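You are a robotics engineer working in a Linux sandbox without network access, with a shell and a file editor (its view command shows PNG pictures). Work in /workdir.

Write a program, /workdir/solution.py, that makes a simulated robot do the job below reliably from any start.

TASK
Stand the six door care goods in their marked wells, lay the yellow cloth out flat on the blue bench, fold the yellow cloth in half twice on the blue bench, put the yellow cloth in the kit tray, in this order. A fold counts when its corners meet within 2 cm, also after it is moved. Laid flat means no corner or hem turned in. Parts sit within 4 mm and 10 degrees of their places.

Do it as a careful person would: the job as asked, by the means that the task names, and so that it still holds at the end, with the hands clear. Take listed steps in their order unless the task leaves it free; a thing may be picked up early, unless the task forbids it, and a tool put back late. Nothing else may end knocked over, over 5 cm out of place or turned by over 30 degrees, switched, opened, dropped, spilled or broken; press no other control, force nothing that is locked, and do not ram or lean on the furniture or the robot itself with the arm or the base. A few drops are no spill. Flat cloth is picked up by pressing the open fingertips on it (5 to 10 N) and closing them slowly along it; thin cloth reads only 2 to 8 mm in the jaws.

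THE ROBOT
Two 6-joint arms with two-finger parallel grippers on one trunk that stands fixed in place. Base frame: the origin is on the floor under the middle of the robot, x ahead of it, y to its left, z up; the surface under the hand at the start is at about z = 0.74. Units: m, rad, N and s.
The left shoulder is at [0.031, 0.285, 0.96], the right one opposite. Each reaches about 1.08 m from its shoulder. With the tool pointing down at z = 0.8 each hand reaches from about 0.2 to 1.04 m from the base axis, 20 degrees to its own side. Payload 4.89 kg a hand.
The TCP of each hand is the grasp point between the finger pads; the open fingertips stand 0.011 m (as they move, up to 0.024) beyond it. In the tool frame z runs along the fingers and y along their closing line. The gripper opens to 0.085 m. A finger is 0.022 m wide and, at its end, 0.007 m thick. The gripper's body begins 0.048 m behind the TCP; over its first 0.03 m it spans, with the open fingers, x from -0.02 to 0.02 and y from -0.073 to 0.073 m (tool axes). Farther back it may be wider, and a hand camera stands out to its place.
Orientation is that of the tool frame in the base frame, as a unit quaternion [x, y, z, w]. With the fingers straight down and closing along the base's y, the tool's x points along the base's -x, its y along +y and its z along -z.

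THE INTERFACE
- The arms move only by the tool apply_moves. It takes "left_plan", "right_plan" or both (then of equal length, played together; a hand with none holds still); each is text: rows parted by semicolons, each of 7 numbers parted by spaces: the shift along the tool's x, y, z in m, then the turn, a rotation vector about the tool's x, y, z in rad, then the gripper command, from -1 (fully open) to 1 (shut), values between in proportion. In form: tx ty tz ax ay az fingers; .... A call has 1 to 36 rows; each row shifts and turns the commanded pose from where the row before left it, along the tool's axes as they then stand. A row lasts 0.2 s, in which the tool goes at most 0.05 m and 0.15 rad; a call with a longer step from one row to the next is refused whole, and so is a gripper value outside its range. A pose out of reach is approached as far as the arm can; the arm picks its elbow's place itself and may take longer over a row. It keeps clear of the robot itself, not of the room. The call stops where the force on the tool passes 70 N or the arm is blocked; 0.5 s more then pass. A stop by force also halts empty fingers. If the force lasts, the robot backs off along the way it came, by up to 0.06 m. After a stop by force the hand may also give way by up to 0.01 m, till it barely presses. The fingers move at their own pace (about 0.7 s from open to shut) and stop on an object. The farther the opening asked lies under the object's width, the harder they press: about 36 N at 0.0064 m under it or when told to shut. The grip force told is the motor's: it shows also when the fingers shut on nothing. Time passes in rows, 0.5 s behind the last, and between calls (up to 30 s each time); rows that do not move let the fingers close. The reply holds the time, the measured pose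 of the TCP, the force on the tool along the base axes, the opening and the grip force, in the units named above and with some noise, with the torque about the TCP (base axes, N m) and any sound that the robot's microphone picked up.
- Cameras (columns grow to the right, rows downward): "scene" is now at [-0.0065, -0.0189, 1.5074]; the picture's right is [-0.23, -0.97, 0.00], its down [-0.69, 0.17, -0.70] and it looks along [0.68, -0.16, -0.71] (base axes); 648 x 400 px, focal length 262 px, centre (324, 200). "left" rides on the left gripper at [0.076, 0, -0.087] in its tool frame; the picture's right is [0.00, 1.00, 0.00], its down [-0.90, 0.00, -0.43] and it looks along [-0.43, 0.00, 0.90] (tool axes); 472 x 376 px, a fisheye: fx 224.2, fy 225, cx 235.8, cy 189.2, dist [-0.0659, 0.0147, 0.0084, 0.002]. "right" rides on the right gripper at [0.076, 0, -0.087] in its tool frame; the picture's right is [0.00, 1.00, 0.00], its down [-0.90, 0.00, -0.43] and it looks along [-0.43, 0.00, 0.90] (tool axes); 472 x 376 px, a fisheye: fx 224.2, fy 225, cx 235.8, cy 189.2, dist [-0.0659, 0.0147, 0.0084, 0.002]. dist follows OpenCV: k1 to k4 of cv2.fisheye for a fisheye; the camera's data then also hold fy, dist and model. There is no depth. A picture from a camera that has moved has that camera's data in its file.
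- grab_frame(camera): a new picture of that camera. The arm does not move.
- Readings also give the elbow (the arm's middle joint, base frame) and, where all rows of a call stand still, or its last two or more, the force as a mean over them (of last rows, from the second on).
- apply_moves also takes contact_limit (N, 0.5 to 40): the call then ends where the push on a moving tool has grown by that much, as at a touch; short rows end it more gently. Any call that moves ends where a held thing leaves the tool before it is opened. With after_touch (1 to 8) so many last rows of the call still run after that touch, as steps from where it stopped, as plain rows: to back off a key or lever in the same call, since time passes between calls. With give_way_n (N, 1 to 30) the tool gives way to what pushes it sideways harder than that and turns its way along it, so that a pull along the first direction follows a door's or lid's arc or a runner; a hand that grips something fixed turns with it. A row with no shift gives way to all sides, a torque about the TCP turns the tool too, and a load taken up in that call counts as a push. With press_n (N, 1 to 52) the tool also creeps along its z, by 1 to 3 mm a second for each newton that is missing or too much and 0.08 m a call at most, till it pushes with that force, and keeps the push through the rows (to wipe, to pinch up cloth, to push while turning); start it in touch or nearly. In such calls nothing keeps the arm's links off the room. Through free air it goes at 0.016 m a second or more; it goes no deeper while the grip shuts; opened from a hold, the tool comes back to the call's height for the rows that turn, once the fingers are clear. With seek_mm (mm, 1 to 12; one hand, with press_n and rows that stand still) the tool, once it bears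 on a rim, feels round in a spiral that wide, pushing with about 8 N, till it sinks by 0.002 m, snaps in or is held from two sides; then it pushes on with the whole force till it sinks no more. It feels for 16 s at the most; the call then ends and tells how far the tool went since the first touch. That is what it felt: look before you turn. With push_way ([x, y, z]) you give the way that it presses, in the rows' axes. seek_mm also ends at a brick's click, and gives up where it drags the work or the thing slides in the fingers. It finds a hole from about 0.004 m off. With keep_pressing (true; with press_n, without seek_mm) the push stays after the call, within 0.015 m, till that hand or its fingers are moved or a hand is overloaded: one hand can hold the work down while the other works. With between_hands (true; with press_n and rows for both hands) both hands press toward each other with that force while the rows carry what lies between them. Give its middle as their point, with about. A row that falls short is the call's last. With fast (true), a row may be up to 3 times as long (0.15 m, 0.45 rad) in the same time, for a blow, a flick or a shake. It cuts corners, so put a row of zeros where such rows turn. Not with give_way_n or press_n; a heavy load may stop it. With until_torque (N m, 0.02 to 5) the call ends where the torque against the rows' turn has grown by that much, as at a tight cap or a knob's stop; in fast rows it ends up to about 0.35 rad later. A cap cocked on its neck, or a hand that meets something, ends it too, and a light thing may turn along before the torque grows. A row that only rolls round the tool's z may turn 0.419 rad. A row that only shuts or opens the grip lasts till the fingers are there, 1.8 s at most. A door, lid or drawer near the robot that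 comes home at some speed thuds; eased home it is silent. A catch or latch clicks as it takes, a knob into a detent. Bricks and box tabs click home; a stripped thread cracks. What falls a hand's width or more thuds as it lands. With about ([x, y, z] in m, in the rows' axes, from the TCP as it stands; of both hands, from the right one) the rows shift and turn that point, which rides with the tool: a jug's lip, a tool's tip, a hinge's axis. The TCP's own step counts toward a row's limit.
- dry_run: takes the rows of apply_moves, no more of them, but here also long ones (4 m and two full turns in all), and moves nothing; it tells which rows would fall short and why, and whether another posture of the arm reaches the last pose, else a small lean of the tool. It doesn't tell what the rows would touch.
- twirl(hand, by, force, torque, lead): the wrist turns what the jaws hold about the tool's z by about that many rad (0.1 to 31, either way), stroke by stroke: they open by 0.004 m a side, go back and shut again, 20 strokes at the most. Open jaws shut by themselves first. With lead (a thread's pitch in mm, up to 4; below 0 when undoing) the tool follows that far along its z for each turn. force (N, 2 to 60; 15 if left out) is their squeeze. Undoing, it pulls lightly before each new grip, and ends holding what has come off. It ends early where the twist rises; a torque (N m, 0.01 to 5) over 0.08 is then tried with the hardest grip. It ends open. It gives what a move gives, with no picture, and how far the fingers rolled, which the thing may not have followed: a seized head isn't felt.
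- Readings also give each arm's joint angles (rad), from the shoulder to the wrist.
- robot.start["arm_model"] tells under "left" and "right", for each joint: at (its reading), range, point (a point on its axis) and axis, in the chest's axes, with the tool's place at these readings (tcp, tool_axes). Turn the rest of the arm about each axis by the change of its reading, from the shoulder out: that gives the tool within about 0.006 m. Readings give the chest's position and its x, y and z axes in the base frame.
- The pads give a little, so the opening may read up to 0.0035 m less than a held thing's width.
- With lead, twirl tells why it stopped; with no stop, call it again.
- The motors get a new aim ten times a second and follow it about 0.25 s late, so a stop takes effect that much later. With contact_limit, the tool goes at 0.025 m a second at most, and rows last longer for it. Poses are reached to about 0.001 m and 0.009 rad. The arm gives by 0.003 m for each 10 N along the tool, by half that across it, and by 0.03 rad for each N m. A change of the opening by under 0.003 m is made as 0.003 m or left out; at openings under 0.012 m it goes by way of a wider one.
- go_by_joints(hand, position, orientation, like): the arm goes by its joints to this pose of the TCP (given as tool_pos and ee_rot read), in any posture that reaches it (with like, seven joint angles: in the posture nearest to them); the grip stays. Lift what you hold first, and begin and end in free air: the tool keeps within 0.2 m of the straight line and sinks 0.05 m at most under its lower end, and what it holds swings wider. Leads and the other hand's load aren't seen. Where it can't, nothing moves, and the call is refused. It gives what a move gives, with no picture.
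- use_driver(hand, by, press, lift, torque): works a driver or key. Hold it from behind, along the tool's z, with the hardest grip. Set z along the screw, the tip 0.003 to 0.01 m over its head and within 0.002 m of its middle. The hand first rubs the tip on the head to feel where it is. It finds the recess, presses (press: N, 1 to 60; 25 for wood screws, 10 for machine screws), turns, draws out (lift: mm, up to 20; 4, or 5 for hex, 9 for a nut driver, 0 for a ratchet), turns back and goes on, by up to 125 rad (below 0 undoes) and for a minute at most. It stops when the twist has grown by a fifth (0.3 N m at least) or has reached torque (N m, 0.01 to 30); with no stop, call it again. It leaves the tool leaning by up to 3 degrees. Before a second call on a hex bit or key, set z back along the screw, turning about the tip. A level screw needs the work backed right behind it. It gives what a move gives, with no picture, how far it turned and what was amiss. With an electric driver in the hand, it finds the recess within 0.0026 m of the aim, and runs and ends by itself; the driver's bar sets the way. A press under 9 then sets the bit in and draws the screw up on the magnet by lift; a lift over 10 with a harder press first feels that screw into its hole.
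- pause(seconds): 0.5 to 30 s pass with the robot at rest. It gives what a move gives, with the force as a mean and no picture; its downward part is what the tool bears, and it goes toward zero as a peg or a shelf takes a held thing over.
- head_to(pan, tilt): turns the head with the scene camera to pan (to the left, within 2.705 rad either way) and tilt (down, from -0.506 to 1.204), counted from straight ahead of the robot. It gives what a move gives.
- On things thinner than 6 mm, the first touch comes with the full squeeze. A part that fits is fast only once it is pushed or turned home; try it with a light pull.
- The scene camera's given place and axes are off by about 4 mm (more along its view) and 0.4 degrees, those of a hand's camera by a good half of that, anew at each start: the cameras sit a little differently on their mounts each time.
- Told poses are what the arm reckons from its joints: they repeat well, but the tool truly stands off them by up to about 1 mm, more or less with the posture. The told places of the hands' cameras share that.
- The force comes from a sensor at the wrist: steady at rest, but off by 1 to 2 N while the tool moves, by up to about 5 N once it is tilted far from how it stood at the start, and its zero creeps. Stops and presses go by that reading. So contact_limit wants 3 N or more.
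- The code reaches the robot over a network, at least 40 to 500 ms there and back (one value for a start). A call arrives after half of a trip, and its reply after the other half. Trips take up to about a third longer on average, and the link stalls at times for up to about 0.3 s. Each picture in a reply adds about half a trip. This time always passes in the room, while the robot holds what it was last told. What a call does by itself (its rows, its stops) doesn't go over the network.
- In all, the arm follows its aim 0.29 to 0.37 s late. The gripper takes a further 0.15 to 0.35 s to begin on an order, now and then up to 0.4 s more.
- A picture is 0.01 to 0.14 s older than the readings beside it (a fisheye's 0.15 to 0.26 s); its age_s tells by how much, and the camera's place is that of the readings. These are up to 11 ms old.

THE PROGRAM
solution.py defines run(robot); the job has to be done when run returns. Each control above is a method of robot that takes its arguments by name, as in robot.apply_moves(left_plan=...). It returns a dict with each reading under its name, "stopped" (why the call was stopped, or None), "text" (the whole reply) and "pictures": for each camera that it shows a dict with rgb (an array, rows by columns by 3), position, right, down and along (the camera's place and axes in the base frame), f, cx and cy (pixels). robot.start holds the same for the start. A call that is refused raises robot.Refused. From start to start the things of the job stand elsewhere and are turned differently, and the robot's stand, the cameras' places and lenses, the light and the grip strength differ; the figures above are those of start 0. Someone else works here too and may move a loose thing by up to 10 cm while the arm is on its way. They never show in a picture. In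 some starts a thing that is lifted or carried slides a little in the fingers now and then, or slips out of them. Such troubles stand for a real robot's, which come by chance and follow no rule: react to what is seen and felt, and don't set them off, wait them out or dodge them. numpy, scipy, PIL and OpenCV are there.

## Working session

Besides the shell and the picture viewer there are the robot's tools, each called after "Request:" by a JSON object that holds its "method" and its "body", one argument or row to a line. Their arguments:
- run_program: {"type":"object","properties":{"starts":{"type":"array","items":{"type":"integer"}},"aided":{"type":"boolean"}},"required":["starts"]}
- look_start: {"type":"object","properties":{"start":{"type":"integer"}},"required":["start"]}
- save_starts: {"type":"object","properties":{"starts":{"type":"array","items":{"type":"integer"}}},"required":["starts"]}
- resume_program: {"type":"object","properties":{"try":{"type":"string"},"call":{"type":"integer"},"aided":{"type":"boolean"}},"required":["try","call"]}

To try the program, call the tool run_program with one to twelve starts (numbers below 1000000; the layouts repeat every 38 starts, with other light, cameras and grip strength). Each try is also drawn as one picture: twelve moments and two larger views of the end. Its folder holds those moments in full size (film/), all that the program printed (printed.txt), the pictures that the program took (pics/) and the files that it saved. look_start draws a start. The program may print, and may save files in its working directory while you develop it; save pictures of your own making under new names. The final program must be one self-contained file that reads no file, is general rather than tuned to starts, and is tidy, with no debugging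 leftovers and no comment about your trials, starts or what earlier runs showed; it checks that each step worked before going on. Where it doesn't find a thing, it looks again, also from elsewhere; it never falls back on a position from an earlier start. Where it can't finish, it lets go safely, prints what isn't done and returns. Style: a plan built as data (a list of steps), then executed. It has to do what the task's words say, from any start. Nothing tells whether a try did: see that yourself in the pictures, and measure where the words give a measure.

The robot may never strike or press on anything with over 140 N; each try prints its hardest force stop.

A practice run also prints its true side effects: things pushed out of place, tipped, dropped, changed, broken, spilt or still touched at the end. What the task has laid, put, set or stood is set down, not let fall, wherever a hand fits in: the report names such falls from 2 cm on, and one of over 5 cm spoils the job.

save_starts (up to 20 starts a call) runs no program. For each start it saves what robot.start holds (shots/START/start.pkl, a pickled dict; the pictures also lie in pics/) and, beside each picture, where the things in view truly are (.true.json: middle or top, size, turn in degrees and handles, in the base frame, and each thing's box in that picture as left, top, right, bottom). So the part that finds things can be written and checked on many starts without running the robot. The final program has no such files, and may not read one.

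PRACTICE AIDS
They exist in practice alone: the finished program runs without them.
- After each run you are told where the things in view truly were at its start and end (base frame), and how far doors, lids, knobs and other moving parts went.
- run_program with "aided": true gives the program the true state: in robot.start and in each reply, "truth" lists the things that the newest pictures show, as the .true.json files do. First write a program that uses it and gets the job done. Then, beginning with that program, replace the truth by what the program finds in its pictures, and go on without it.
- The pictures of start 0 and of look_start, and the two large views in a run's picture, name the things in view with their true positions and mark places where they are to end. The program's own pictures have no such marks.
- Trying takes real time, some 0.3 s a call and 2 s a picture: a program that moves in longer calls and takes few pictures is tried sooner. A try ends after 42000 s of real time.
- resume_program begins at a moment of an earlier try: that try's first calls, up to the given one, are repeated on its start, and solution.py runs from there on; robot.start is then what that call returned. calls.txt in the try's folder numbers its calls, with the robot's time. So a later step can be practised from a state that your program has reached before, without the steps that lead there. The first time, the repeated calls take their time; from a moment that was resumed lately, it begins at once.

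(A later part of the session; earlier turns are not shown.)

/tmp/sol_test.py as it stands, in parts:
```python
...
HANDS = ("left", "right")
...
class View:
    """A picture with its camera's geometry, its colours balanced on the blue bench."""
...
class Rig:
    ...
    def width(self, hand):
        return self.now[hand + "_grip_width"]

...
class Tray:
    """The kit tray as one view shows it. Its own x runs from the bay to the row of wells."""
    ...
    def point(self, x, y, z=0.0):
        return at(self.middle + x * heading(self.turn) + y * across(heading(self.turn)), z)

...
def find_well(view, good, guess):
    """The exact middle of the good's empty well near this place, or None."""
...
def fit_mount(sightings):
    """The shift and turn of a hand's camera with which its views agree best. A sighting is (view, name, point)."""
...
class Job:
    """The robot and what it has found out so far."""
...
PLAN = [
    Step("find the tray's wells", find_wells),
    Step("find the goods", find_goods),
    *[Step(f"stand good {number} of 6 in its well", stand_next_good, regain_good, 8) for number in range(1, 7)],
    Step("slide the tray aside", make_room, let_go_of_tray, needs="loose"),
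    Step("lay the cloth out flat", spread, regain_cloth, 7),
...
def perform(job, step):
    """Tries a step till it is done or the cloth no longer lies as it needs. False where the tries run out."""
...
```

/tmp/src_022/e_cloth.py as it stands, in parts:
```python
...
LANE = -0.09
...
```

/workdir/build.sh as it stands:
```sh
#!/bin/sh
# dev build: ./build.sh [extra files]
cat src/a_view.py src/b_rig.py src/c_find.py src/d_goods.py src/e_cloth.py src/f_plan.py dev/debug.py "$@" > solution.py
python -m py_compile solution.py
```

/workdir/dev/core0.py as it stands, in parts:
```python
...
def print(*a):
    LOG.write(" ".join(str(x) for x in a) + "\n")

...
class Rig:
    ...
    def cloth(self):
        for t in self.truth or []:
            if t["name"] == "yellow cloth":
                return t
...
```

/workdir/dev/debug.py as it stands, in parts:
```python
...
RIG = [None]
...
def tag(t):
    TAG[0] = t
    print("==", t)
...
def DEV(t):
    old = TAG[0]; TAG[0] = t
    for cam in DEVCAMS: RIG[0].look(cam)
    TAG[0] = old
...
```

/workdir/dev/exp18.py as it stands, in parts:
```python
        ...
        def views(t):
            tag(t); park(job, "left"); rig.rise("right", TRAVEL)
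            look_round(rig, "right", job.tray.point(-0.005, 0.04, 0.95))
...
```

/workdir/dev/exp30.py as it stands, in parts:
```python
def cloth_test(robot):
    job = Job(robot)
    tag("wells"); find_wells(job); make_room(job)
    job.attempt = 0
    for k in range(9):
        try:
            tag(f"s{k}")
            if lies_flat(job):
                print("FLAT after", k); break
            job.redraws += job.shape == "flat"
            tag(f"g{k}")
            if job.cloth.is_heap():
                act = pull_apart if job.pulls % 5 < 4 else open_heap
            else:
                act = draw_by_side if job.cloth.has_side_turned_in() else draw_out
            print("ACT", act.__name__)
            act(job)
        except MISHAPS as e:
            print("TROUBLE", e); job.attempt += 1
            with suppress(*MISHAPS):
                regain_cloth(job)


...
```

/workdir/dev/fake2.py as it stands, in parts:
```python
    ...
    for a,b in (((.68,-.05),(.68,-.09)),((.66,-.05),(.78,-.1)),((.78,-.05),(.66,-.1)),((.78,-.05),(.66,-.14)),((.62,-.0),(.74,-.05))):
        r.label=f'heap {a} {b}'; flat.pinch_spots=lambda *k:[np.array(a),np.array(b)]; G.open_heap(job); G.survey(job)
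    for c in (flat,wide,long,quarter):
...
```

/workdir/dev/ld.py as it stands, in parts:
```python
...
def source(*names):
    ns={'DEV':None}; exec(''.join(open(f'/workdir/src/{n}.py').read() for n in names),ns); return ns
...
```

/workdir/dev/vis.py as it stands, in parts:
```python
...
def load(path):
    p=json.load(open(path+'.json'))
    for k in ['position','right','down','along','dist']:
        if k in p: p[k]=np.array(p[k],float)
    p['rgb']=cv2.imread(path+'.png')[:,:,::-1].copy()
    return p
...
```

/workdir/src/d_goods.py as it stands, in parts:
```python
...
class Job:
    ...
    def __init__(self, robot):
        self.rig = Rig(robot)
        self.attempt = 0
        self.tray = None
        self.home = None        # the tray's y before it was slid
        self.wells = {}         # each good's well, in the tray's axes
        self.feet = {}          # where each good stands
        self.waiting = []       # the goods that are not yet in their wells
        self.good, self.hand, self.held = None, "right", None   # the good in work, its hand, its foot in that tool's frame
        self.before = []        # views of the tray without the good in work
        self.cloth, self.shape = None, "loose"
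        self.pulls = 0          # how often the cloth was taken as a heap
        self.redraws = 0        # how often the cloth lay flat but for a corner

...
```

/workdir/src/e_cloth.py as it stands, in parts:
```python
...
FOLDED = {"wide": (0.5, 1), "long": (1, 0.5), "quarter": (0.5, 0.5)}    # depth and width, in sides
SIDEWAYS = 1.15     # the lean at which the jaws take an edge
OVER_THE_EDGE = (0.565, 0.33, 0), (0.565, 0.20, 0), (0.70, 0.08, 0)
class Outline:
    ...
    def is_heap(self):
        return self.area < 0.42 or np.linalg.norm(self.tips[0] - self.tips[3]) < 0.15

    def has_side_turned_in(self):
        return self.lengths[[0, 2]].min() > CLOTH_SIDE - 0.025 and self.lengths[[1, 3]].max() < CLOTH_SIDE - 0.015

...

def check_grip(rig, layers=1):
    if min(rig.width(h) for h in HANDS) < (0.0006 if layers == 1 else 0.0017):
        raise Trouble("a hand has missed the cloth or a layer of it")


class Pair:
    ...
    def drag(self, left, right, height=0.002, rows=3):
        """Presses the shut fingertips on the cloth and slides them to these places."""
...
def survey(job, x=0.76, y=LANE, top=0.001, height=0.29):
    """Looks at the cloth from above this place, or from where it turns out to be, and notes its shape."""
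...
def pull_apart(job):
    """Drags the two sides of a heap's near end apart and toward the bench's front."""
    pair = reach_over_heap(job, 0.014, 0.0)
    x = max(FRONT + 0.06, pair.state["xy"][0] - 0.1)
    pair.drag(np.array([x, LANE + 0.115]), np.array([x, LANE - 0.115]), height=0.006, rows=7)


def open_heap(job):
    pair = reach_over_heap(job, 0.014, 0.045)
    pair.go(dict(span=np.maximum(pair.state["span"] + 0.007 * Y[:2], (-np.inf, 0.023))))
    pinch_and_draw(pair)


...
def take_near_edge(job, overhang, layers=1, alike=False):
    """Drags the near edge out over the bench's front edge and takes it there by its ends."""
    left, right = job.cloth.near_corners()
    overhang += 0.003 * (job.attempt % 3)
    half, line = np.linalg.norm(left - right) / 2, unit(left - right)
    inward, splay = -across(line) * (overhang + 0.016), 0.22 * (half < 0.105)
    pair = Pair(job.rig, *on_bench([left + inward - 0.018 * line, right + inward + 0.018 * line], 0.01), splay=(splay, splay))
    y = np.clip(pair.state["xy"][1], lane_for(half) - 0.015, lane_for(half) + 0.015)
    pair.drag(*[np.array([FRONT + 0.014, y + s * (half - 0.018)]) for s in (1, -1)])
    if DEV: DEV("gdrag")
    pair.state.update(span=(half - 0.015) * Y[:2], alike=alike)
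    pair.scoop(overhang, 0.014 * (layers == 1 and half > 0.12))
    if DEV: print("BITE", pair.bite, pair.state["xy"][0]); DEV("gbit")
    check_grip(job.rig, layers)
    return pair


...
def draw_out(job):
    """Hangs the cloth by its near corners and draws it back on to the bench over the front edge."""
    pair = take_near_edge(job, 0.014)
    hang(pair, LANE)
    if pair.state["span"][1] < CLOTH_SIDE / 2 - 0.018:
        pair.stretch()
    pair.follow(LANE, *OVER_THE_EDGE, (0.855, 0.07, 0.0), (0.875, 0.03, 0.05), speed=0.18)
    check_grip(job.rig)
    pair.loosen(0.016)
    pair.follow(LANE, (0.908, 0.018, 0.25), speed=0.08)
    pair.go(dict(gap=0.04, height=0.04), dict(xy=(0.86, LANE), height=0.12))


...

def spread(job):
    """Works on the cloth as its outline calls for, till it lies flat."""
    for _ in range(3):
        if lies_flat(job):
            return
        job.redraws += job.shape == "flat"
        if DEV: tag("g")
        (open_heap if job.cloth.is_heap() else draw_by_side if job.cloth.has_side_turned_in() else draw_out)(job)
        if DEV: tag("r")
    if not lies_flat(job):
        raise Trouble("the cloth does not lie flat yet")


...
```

```bash
cd /workdir; export OMP_NUM_THREADS=1; python - <<'E'
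p='/workdir/src/e_cloth.py'; s=open(p).read()
s=s.replace('''SIDEWAYS = 1.15 ''','''FULL_BITE = {1: 0.001, 2: 0.0017, 4: 0.00255}   # the least that the jaws read where they hold so many layers well
SIDEWAYS = 1.15 ''')
s=s.replace('''def check_grip(rig, layers=1):
    if min(rig.width(h) for h in HANDS) < (0.0006 if layers == 1 else 0.0017):''','''def check_grip(rig, least=0.0006):
    if min(rig.width(h) for h in HANDS) < least:''')
s=s.replace("check_grip(job.rig, layers)","check_grip(job.rig, FULL_BITE[layers])")
s=s.replace('''    pair.drag(np.array([x, LANE + 0.115]), np.array([x, LANE - 0.115]), height=0.006, rows=7)
''','''    pair.drag(np.array([x, LANE + 0.115]), np.array([x, LANE - 0.115]), height=0.006, rows=7)
    job.ragged = True
''')
s=s.replace('''    pair = take_near_edge(job, 0.014)
''','''    pair = take_near_edge(job, 0.022 if job.ragged else 0.014)
    job.ragged = False
''')
s=s.replace('''def spread(job):
''','''def remedy(job):
    if job.cloth.is_heap():
        return pull_apart if job.pulls % 5 < 4 else lift_heap
    return draw_by_side if job.cloth.has_side_turned_in() else draw_out


def spread(job):
''')
s=s.replace("        (open_heap if job.cloth.is_heap() else draw_by_side if job.cloth.has_side_turned_in() else draw_out)(job)\n","        if DEV: print('ACT', remedy(job).__name__)\n        remedy(job)(job)\n")
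s=s.replace("def open_heap(job):\n",'def lift_heap(job):\n    """Lets a heap that does not come apart fall open by its own weight."""\n')
open(p,'w').write(s)
p='/workdir/src/d_goods.py'; s=open(p).read()
s=s.replace("        self.redraws = 0 ","        self.ragged = False     # whether its near hem is still curled from that\n        self.redraws = 0 ")
open(p,'w').write(s)
E
sed -i 's/G.open_heap/G.lift_heap/g' dev/fake2.py
sed -i 's/            if job.cloth.is_heap():/            act = remedy(job)/; /act = pull_apart if job.pulls/d; /^            else:$/d; /act = draw_by_side if/d' dev/exp30.py; cat dev/exp30.py | head -22; sed -n 515,560p runs/045_start137/calls.txt | tr '\n' ';'; ls runs/045_start137/pics | tail -14
```

```text
def cloth_test(robot):
    job = Job(robot)
    tag("wells"); find_wells(job); make_room(job)
    job.attempt = 0
    for k in range(9):
        try:
            tag(f"s{k}")
            if lies_flat(job):
                print("FLAT after", k); break
            job.redraws += job.shape == "flat"
            tag(f"g{k}")
            act = remedy(job)
            print("ACT", act.__name__)
            act(job)
        except MISHAPS as e:
            print("TROUBLE", e); job.attempt += 1
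            with suppress(*MISHAPS):
                regain_cloth(job)


492_right.json
492_right.png
509_left.json
509_left.png
511_right.json
511_right.png
520_right.json
520_right.png
524_right.json
524_right.png
533_right.json
533_right.png
556_right.json
556_right.png
```

```bash
cd /workdir; wc runs/045_start137/calls.txt; tail -c 900 runs/045_start137/calls.txt | tr '\n' ';'; ls runs/045_start137/pics | grep png | tail -22 | tr '\n' ' '
```

```text
  502  2008 11352 runs/045_start137/calls.txt
5 s apply_moves;465 890.3 s apply_moves;466 892.4 s apply_moves;467 893.6 s pause;468 893.7 s grab_frame;469 897.3 s apply_moves;470 898.5 s pause;471 898.7 s grab_frame;472 901.4 s apply_moves;473 903.3 s apply_moves;474 906.0 s apply_moves;475 911.1 s apply_moves;476 913.2 s apply_moves;477 915.0 s apply_moves;478 916.6 s apply_moves;479 917.8 s pause;480 918.0 s grab_frame;481 922.7 s apply_moves;482 924.2 s apply_moves;483 925.6 s apply_moves;484 927.2 s apply_moves;485 928.7 s apply_moves;486 931.9 s apply_moves;487 933.5 s apply_moves;488 935.8 s apply_moves;489 938.2 s apply_moves;490 940.2 s apply_moves;491 943.0 s apply_moves;492 946.1 s apply_moves;493 949.6 s apply_moves;494 951.4 s apply_moves;495 953.0 s apply_moves;496 954.7 s apply_moves;497 956.5 s apply_moves;498 958.0 s apply_moves;499 960.8 s apply_moves;500 963.5 s apply_moves;501 964.7 s pause;502 964.9 s grab_frame;371_left.png 373_right.png 394_right.png 397_left.png 399_right.png 407_right.png 410_right.png 413_left.png 415_right.png 436_right.png 439_left.png 441_right.png 460_left.png 462_right.png 471_right.png 492_right.png 509_left.png 511_right.png 520_right.png 524_right.png 533_right.png 556_right.png 
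```

```bash
cd /workdir; export OMP_NUM_THREADS=1; cat > dev/mounts.py <<'E'
# mounts.py RUN START: the right camera's mount as the program found it
import sys,glob,json,numpy as np,cv2
sys.path.insert(0,'/workdir/dev'); from ld import source
S=type('S',(),source('a_view','b_rig','c_find'))
fs=sorted(glob.glob(f'/workdir/runs/{sys.argv[1]}_start{sys.argv[2]}/pics/*_right.json'),key=lambda f:int(f.split('/')[-1].split('_')[0]))
fs=[f for f in fs if not f.split('/')[-1].startswith('000')][:4]; views=[]
for f in fs:
    p=json.load(open(f)); p['rgb']=cv2.imread(f[:-4]+'png')[...,::-1]; views.append(S.View(p))
tray=S.Tray(views[0])
si=[(v,k,S.find_well(v,g,tray.point(*w))) for k,(g,w) in enumerate(zip(S.GOODS,S.Tray.WELLS)) for v in views]
si=[s for s in si if s[2] is not None]
print(len(si),S.fit_mount(si).round(5).tolist(),tray.middle)
E
python dev/mounts.py 045 137
```

```text
24 [-0.00055, 0.00057, 0.00262, 0.00132, -0.00262, -0.00344] [ 0.794 -0.23 ]
```

```bash
cd /workdir; cat > dev/exp31.py <<'E'


def stow_test(robot):
    job = Job(robot); rig = job.rig
    rig.mount["right"] = np.array([-0.00055, 0.00057, 0.00262, 0.00132, -0.00262, -0.00344])
    job.tray = Tray.__new__(Tray); job.tray.middle, job.tray.turn = np.array([0.795, -0.43]), 0.0
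    job.home = -0.23
    tag("quarter"); survey(job, 0.61, LANE + 0.04, top=0.004, height=0.2)
    for step in PLAN[-2:]:
        print("STEP", step.name, perform(job, step), job.shape)


def run(robot):
    try:
        stow_test(robot); print("END t", RIG[0].now["t"])
    except Exception:
        print(traceback.format_exc())
E
./build.sh dev/exp31.py
```

```text
(no output)
```

Request:
{"method": "resume_program", "body": {
  "try": "045_start137",
  "call": 468,
  "aided": true
}}

```text
start 137: the program ran to its end; ended at 1017 s after 72 calls; force stops 0; side effects: none; picture: runs/048_start137/film.png
truly, at the start (base frame, m): white wax stick middle [0.839, 0.301, 0.767], turned -57.0 degrees; beige wax stick middle [0.692, 0.3, 0.767], turned 96.0 degrees; red wax stick middle [0.688, 0.52, 0.767], turned -93.0 degrees; brown wax stick middle [0.76, 0.567, 0.767], turned -137.0 degrees; door oil bottle middle [0.833, 0.231, 0.78], turned -74.0 degrees; green wax tin middle [0.687, 0.401, 0.757], turned 127.0 degrees; yellow cloth middle [0.798, 0.031, 0.756], its own corners [[0.751, 0.09, 0.741], [0.694, 0.043, 0.753], [0.879, -0.04, 0.741], [0.837, 0.101, 0.748]], 30% lying open; kit tray top [0.762, -0.23, 0.746], turned -90.0 degrees; kit tray middle [0.795, -0.23, 0.755], turned -90.0 degrees
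truly, at the end (base frame, m): white wax stick middle [0.901, -0.138, 0.773], turned -54.0 degrees; beige wax stick middle [0.901, -0.169, 0.773], turned 93.0 degrees; red wax stick middle [0.901, -0.2, 0.773], turned -101.0 degrees; brown wax stick middle [0.901, -0.23, 0.773], turned -133.0 degrees; door oil bottle middle [0.901, -0.268, 0.786], turned -75.0 degrees; green wax tin middle [0.898, -0.315, 0.763], turned 132.0 degrees; yellow cloth middle [0.749, -0.232, 0.749], its own corners [[0.683, -0.303, 0.749], [0.696, -0.301, 0.747], [0.679, -0.304, 0.747], [0.679, -0.302, 0.747]], 25% lying open; blue bench top [0.84, 0.02, 0.74], turned -90.0 degrees; kit tray top [0.761, -0.23, 0.746], turned -90.0 degrees; kit tray middle [0.794, -0.23, 0.755], turned -90.0 degrees; care kit leaflet middle [0.972, 0.386, 0.873], turned -90.0 degrees
```

```bash
cd /workdir; grep -E -B1 "^(CLOTH|BITE|STEP|put the|==)" runs/048_start137/log.txt | grep -v "^THING\|^--" | cut -c1-210
```

```text
== quarter
CLOTH quarter [[0.604, -0.126, 0.742], [0.619, -0.124, 0.741], [0.603, -0.129, 0.741], [0.602, -0.127, 0.741]] 0.754 0.27
OUTLINE area 0.262 len [0.1506 0.1505 0.1472 0.1442] blunt [0.0013 0.0013 0.0027 0.0024] waves [0.0052 0.0013 0.0007 0.0008] corners [[0.602, 0.017], [0.752, 0.021], [0.75, -0.129], [0.603, -0.128]]
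== back
  t=900.1 r [ 0.8    -0.4302  0.9818] e1.8 w=0.0851 g=0.1 F=[0.1, 1.1, -2.0]   (3s)
CLOTH back [[0.604, -0.126, 0.742], [0.619, -0.124, 0.741], [0.603, -0.129, 0.741], [0.602, -0.127, 0.741]] 0.754 0.27
CLOTH back [[0.604, -0.119, 0.743], [0.62, -0.118, 0.741], [0.604, -0.122, 0.741], [0.603, -0.12, 0.741]] 0.754 0.26
TRAY [ 0.794 -0.23 ] 0.0
STEP slide the tray back True quarter
== stow
== gstow
  t=931.4 l [0.6038 0.0035 0.8121] e1.5 w=0.0000 g=26.6 F=[-0.2, 0.6, 0.4] r [ 0.6025 -0.1145  0.8105] e3.3 w=0.0000 g=25.9 F=[0.5, 0.7, -1.5]   (9s)
CLOTH gdrag [[0.57, -0.119, 0.737], [0.586, -0.119, 0.74], [0.572, -0.122, 0.733], [0.571, -0.12, 0.733]] 0.754 0.26
  t=944.2 l [0.5631 0.0074 0.7606] e0.8 w=0.0030 g=32.4 F=[0.8, 0.6, 2.4] r [ 0.5633 -0.1173  0.7593] e0.1 w=0.0022 g=32.9 F=[5.2, 3.8, -2.7]   (14s)
BITE 0.013458886232299612 0.5844588862322996
CLOTH gbit [[0.572, -0.119, 0.755], [0.587, -0.118, 0.741], [0.575, -0.122, 0.753], [0.572, -0.119, 0.755]] 0.76 0.26
put the cloth in the tray: a hand has missed the cloth or a layer of it
== stow
  t=955.5 l [0.6005 0.1804 0.9601] e0.6 w=0.0488 g=0.1 F=[-0.5, -0.3, 0.2] r [ 0.6997 -0.0898  1.031 ] e1.1 w=0.0851 g=0.1 F=[-0.6, 0.7, -1.8]   (2s)
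CLOTH stow [[0.572, -0.119, 0.738], [0.587, -0.118, 0.74], [0.573, -0.122, 0.734], [0.572, -0.12, 0.734]] 0.754 0.26
OUTLINE area 0.239 len [0.1374 0.1371 0.1442 0.1499] blunt [0.0076 0.0013 0.0008 0.0043] waves [0.0049 0.0008 0.0046 0.0018] corners [[0.573, 0.026], [0.71, 0.035], [0.717, -0.102], [0.574, -0.124]]
== gback
  t=967.9 l [0.599  0.1803 0.9601] e1.0 w=0.0500 g=0.0 F=[-0.4, 0.3, 0.4] r [ 0.6995 -0.0891  1.0305] e1.1 w=0.0851 g=0.0 F=[-0.2, 0.3, -1.8]   (2s)
CLOTH gback [[0.607, -0.119, 0.743], [0.622, -0.118, 0.741], [0.606, -0.122, 0.741], [0.605, -0.119, 0.741]] 0.753 0.26
OUTLINE area 0.248 len [0.1484 0.1346 0.1488 0.1486] blunt [0.0025 0.0007 0.0001 0.0042] waves [0.0023 0.0006 0.0077 0.0009] corners [[0.599, 0.027], [0.748, 0.034], [0.753, -0.1], [0.606, -0.122]]
== gstow
  t=978.2 l [0.6037 0.016  0.8124] e1.1 w=0.0000 g=25.8 F=[0.0, 0.4, 0.6] r [ 0.6033 -0.1072  0.811 ] e2.5 w=0.0000 g=27.3 F=[-0.3, 0.0, -1.9]   (10s)
CLOTH gdrag [[0.568, -0.118, 0.733], [0.582, -0.117, 0.737], [0.571, -0.121, 0.727], [0.57, -0.118, 0.728]] 0.753 0.25
  t=991.3 l [0.563  0.0191 0.7598] e0.0 w=0.0030 g=33.3 F=[0.7, 1.1, 2.4] r [ 0.5637 -0.1107  0.7599] e0.1 w=0.0030 g=32.6 F=[5.9, 3.5, -2.2]   (11s)
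BITE 0.01645888623229961 0.5844588862322996
CLOTH gbit [[0.567, -0.117, 0.758], [0.584, -0.116, 0.749], [0.567, -0.119, 0.757], [0.566, -0.117, 0.758]] 0.761 0.26
  t=1005.6 l [ 0.6932 -0.1387  0.7872] e0.9 w=0.0159 g=0.0 F=[0.1, -0.2, 1.3] r [ 0.6934 -0.3211  0.7874] e0.9 w=0.0159 g=0.0 F=[2.8, 3.2, -2.5]   (11s)
CLOTH gslid [[0.683, -0.303, 0.749], [0.696, -0.301, 0.747], [0.679, -0.304, 0.747], [0.679, -0.302, 0.747]] 0.76 0.25
  t=1014.0 l [0.6535 0.023  0.9402] e0.9 w=0.0400 g=0.1 F=[-0.4, -0.7, 1.1] r [ 0.6538 -0.219   0.9407] e1.0 w=0.0400 g=0.1 F=[0.1, 1.1, -2.7]   (1s)
== end
  t=1015.9 l [0.6    0.1799 0.9608] e0.8 w=0.0503 g=0.0 F=[-0.1, -0.3, 0.7] r [ 0.7613 -0.2297  0.9395] e0.7 w=0.0851 g=0.0 F=[-0.2, 0.5, -2.0]   (1s)
CLOTH end [[0.683, -0.303, 0.749], [0.696, -0.301, 0.747], [0.679, -0.304, 0.747], [0.679, -0.302, 0.747]] 0.76 0.25
OUTLINE area 0.245 len [0.1439 0.1443 0.1429 0.1427] blunt [0.0018 0.0005 0.0012 0.003 ] waves [0.0038 0.001  0.0011 0.001 ] corners [[0.681, -0.16], [0.825, -0.158], [0.824, -0.303], [0.681, -0.303]]
STEP put the cloth in the tray True quarter
```

```bash
cd /workdir; grep -E "^(CLOTH)" runs/033_start74/log.txt | tail -14 | cut -c1-140; for s in 48; do grep -E "^(CLOTH)" runs/027_start48/log.txt | tail -7 | cut -c1-140; done
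```

```text
CLOTH gbit [[0.577, 0.048, 0.756], [0.578, -0.237, 0.754], [0.574, -0.24, 0.755], [0.576, 0.053, 0.755]] 0.756 0.5
CLOTH fold1t [[0.601, -0.119, 0.742], [0.885, -0.119, 0.742], [0.892, -0.126, 0.741], [0.597, -0.125, 0.741]] 0.754 0.52
CLOTH gdrag [[0.574, -0.119, 0.739], [0.861, -0.121, 0.742], [0.868, -0.127, 0.741], [0.572, -0.125, 0.735]] 0.754 0.52
CLOTH gbit [[0.577, -0.119, 0.754], [0.861, -0.121, 0.742], [0.868, -0.127, 0.741], [0.574, -0.124, 0.755]] 0.757 0.52
CLOTH gf2 [[0.647, -0.12, 0.806], [0.6, -0.119, 0.741], [0.605, -0.146, 0.742], [0.644, -0.125, 0.807]] 0.807 0.29
CLOTH gf2 [[0.647, -0.12, 0.806], [0.6, -0.119, 0.741], [0.605, -0.146, 0.742], [0.644, -0.125, 0.807]] 0.807 0.29
CLOTH fold2 [[0.607, -0.136, 0.743], [0.6, -0.119, 0.741], [0.603, -0.146, 0.741], [0.601, -0.141, 0.741]] 0.77 0.27
CLOTH back [[0.607, -0.136, 0.743], [0.6, -0.119, 0.741], [0.603, -0.146, 0.741], [0.601, -0.141, 0.741]] 0.77 0.27
CLOTH back [[0.607, -0.136, 0.743], [0.6, -0.119, 0.741], [0.603, -0.146, 0.741], [0.601, -0.141, 0.741]] 0.77 0.27
CLOTH gdrag [[0.575, -0.135, 0.741], [0.569, -0.118, 0.735], [0.571, -0.146, 0.737], [0.569, -0.14, 0.737]] 0.77 0.28
CLOTH gbit [[0.578, -0.135, 0.754], [0.571, -0.116, 0.752], [0.573, -0.144, 0.755], [0.571, -0.139, 0.757]] 0.77 0.28
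CLOTH gslid [[0.7, -0.399, 0.75], [0.766, -0.277, 0.746], [0.683, -0.407, 0.747], [0.684, -0.402, 0.748]] 0.773 0.28
CLOTH end [[0.7, -0.399, 0.75], [0.766, -0.277, 0.746], [0.683, -0.406, 0.747], [0.684, -0.401, 0.748]] 0.773 0.28
CLOTH final [[0.7, -0.399, 0.75], [0.766, -0.277, 0.746], [0.683, -0.406, 0.747], [0.684, -0.401, 0.748]] 0.773 0.28
CLOTH back [[0.606, -0.143, 0.753], [0.619, -0.127, 0.747], [0.606, -0.139, 0.742], [0.605, -0.14, 0.741]] 0.753 0.27
CLOTH back [[0.606, -0.143, 0.753], [0.619, -0.127, 0.747], [0.606, -0.139, 0.742], [0.605, -0.14, 0.741]] 0.753 0.27
CLOTH gdrag [[0.57, -0.14, 0.748], [0.586, -0.126, 0.744], [0.574, -0.137, 0.736], [0.574, -0.138, 0.734]] 0.752 0.27
CLOTH gbit [[0.573, -0.139, 0.757], [0.588, -0.125, 0.749], [0.576, -0.137, 0.754], [0.576, -0.137, 0.754]] 0.761 0.26
CLOTH gslid [[0.697, -0.403, 0.769], [0.706, -0.391, 0.753], [0.688, -0.402, 0.748], [0.687, -0.403, 0.747]] 0.769 0.26
CLOTH end [[0.691, -0.405, 0.76], [0.706, -0.391, 0.753], [0.688, -0.402, 0.748], [0.687, -0.403, 0.747]] 0.761 0.26
CLOTH final [[0.691, -0.405, 0.76], [0.706, -0.391, 0.753], [0.688, -0.402, 0.748], [0.687, -0.403, 0.747]] 0.761 0.26
```

```bash
cd /workdir; ls; ls dev src; cat final.sh build.sh
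```

```text
__pycache__
build.sh
dev
final.sh
pics
runs
shots
solution.py
src
start0
summ.py
dev:
acts.sh
below.py
bright.py
closev.py
core0.py
corners.py
crop.py
d_cloth_014.py
d_cloth_017.py
d_cloth_018.py
d_cloth_019.py
d_cloth_020.py
debug.py
drag.py
e_cloth_heldstroke.py
exp1.py
exp10.py
exp11.py
exp12.py
exp13.py
exp14.py
exp15.py
exp16.py
exp17.py
exp18.py
exp19.py
exp2.py
exp21.py
exp22.py
exp23.py
exp24.py
exp25.py
exp26.py
exp27.py
exp28.py
exp29.py
exp3.py
exp30.py
exp31.py
exp4.py
exp5.py
exp6.py
exp7.py
exp8.py
exp9.py
expo.py
f2.py
fake.py
fake2.py
first.py
flat.py
heap.py
hem.py
keys.py
kin.py
ld.py
lib1.py
miss.py
mont.py
mounts.py
orth.py
raw.py
rep.py
rep2.py
scoop.py
seq.py
spots.py
src_027
src_032
src_033
src_035
src_044
src_045
stickc.py
strip.py
t_col.py
t_edge.py
t_heap.py
t_out.py
vec.py
verify.py
verify2.py
vis.py
zoom.py

src:
a_view.py
b_rig.py
c_find.py
d_goods.py
e_cloth.py
f_plan.py
#!/bin/sh
# final build: the sources without their DEV lines
cat src/a_view.py src/b_rig.py src/c_find.py src/d_goods.py src/e_cloth.py src/f_plan.py | grep -v "^ *if DEV:" > "${1:-solution.py}"
python -m py_compile "${1:-solution.py}"
#!/bin/sh
# dev build: ./build.sh [extra files]
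cat src/a_view.py src/b_rig.py src/c_find.py src/d_goods.py src/e_cloth.py src/f_plan.py dev/debug.py "$@" > solution.py
python -m py_compile solution.py
```

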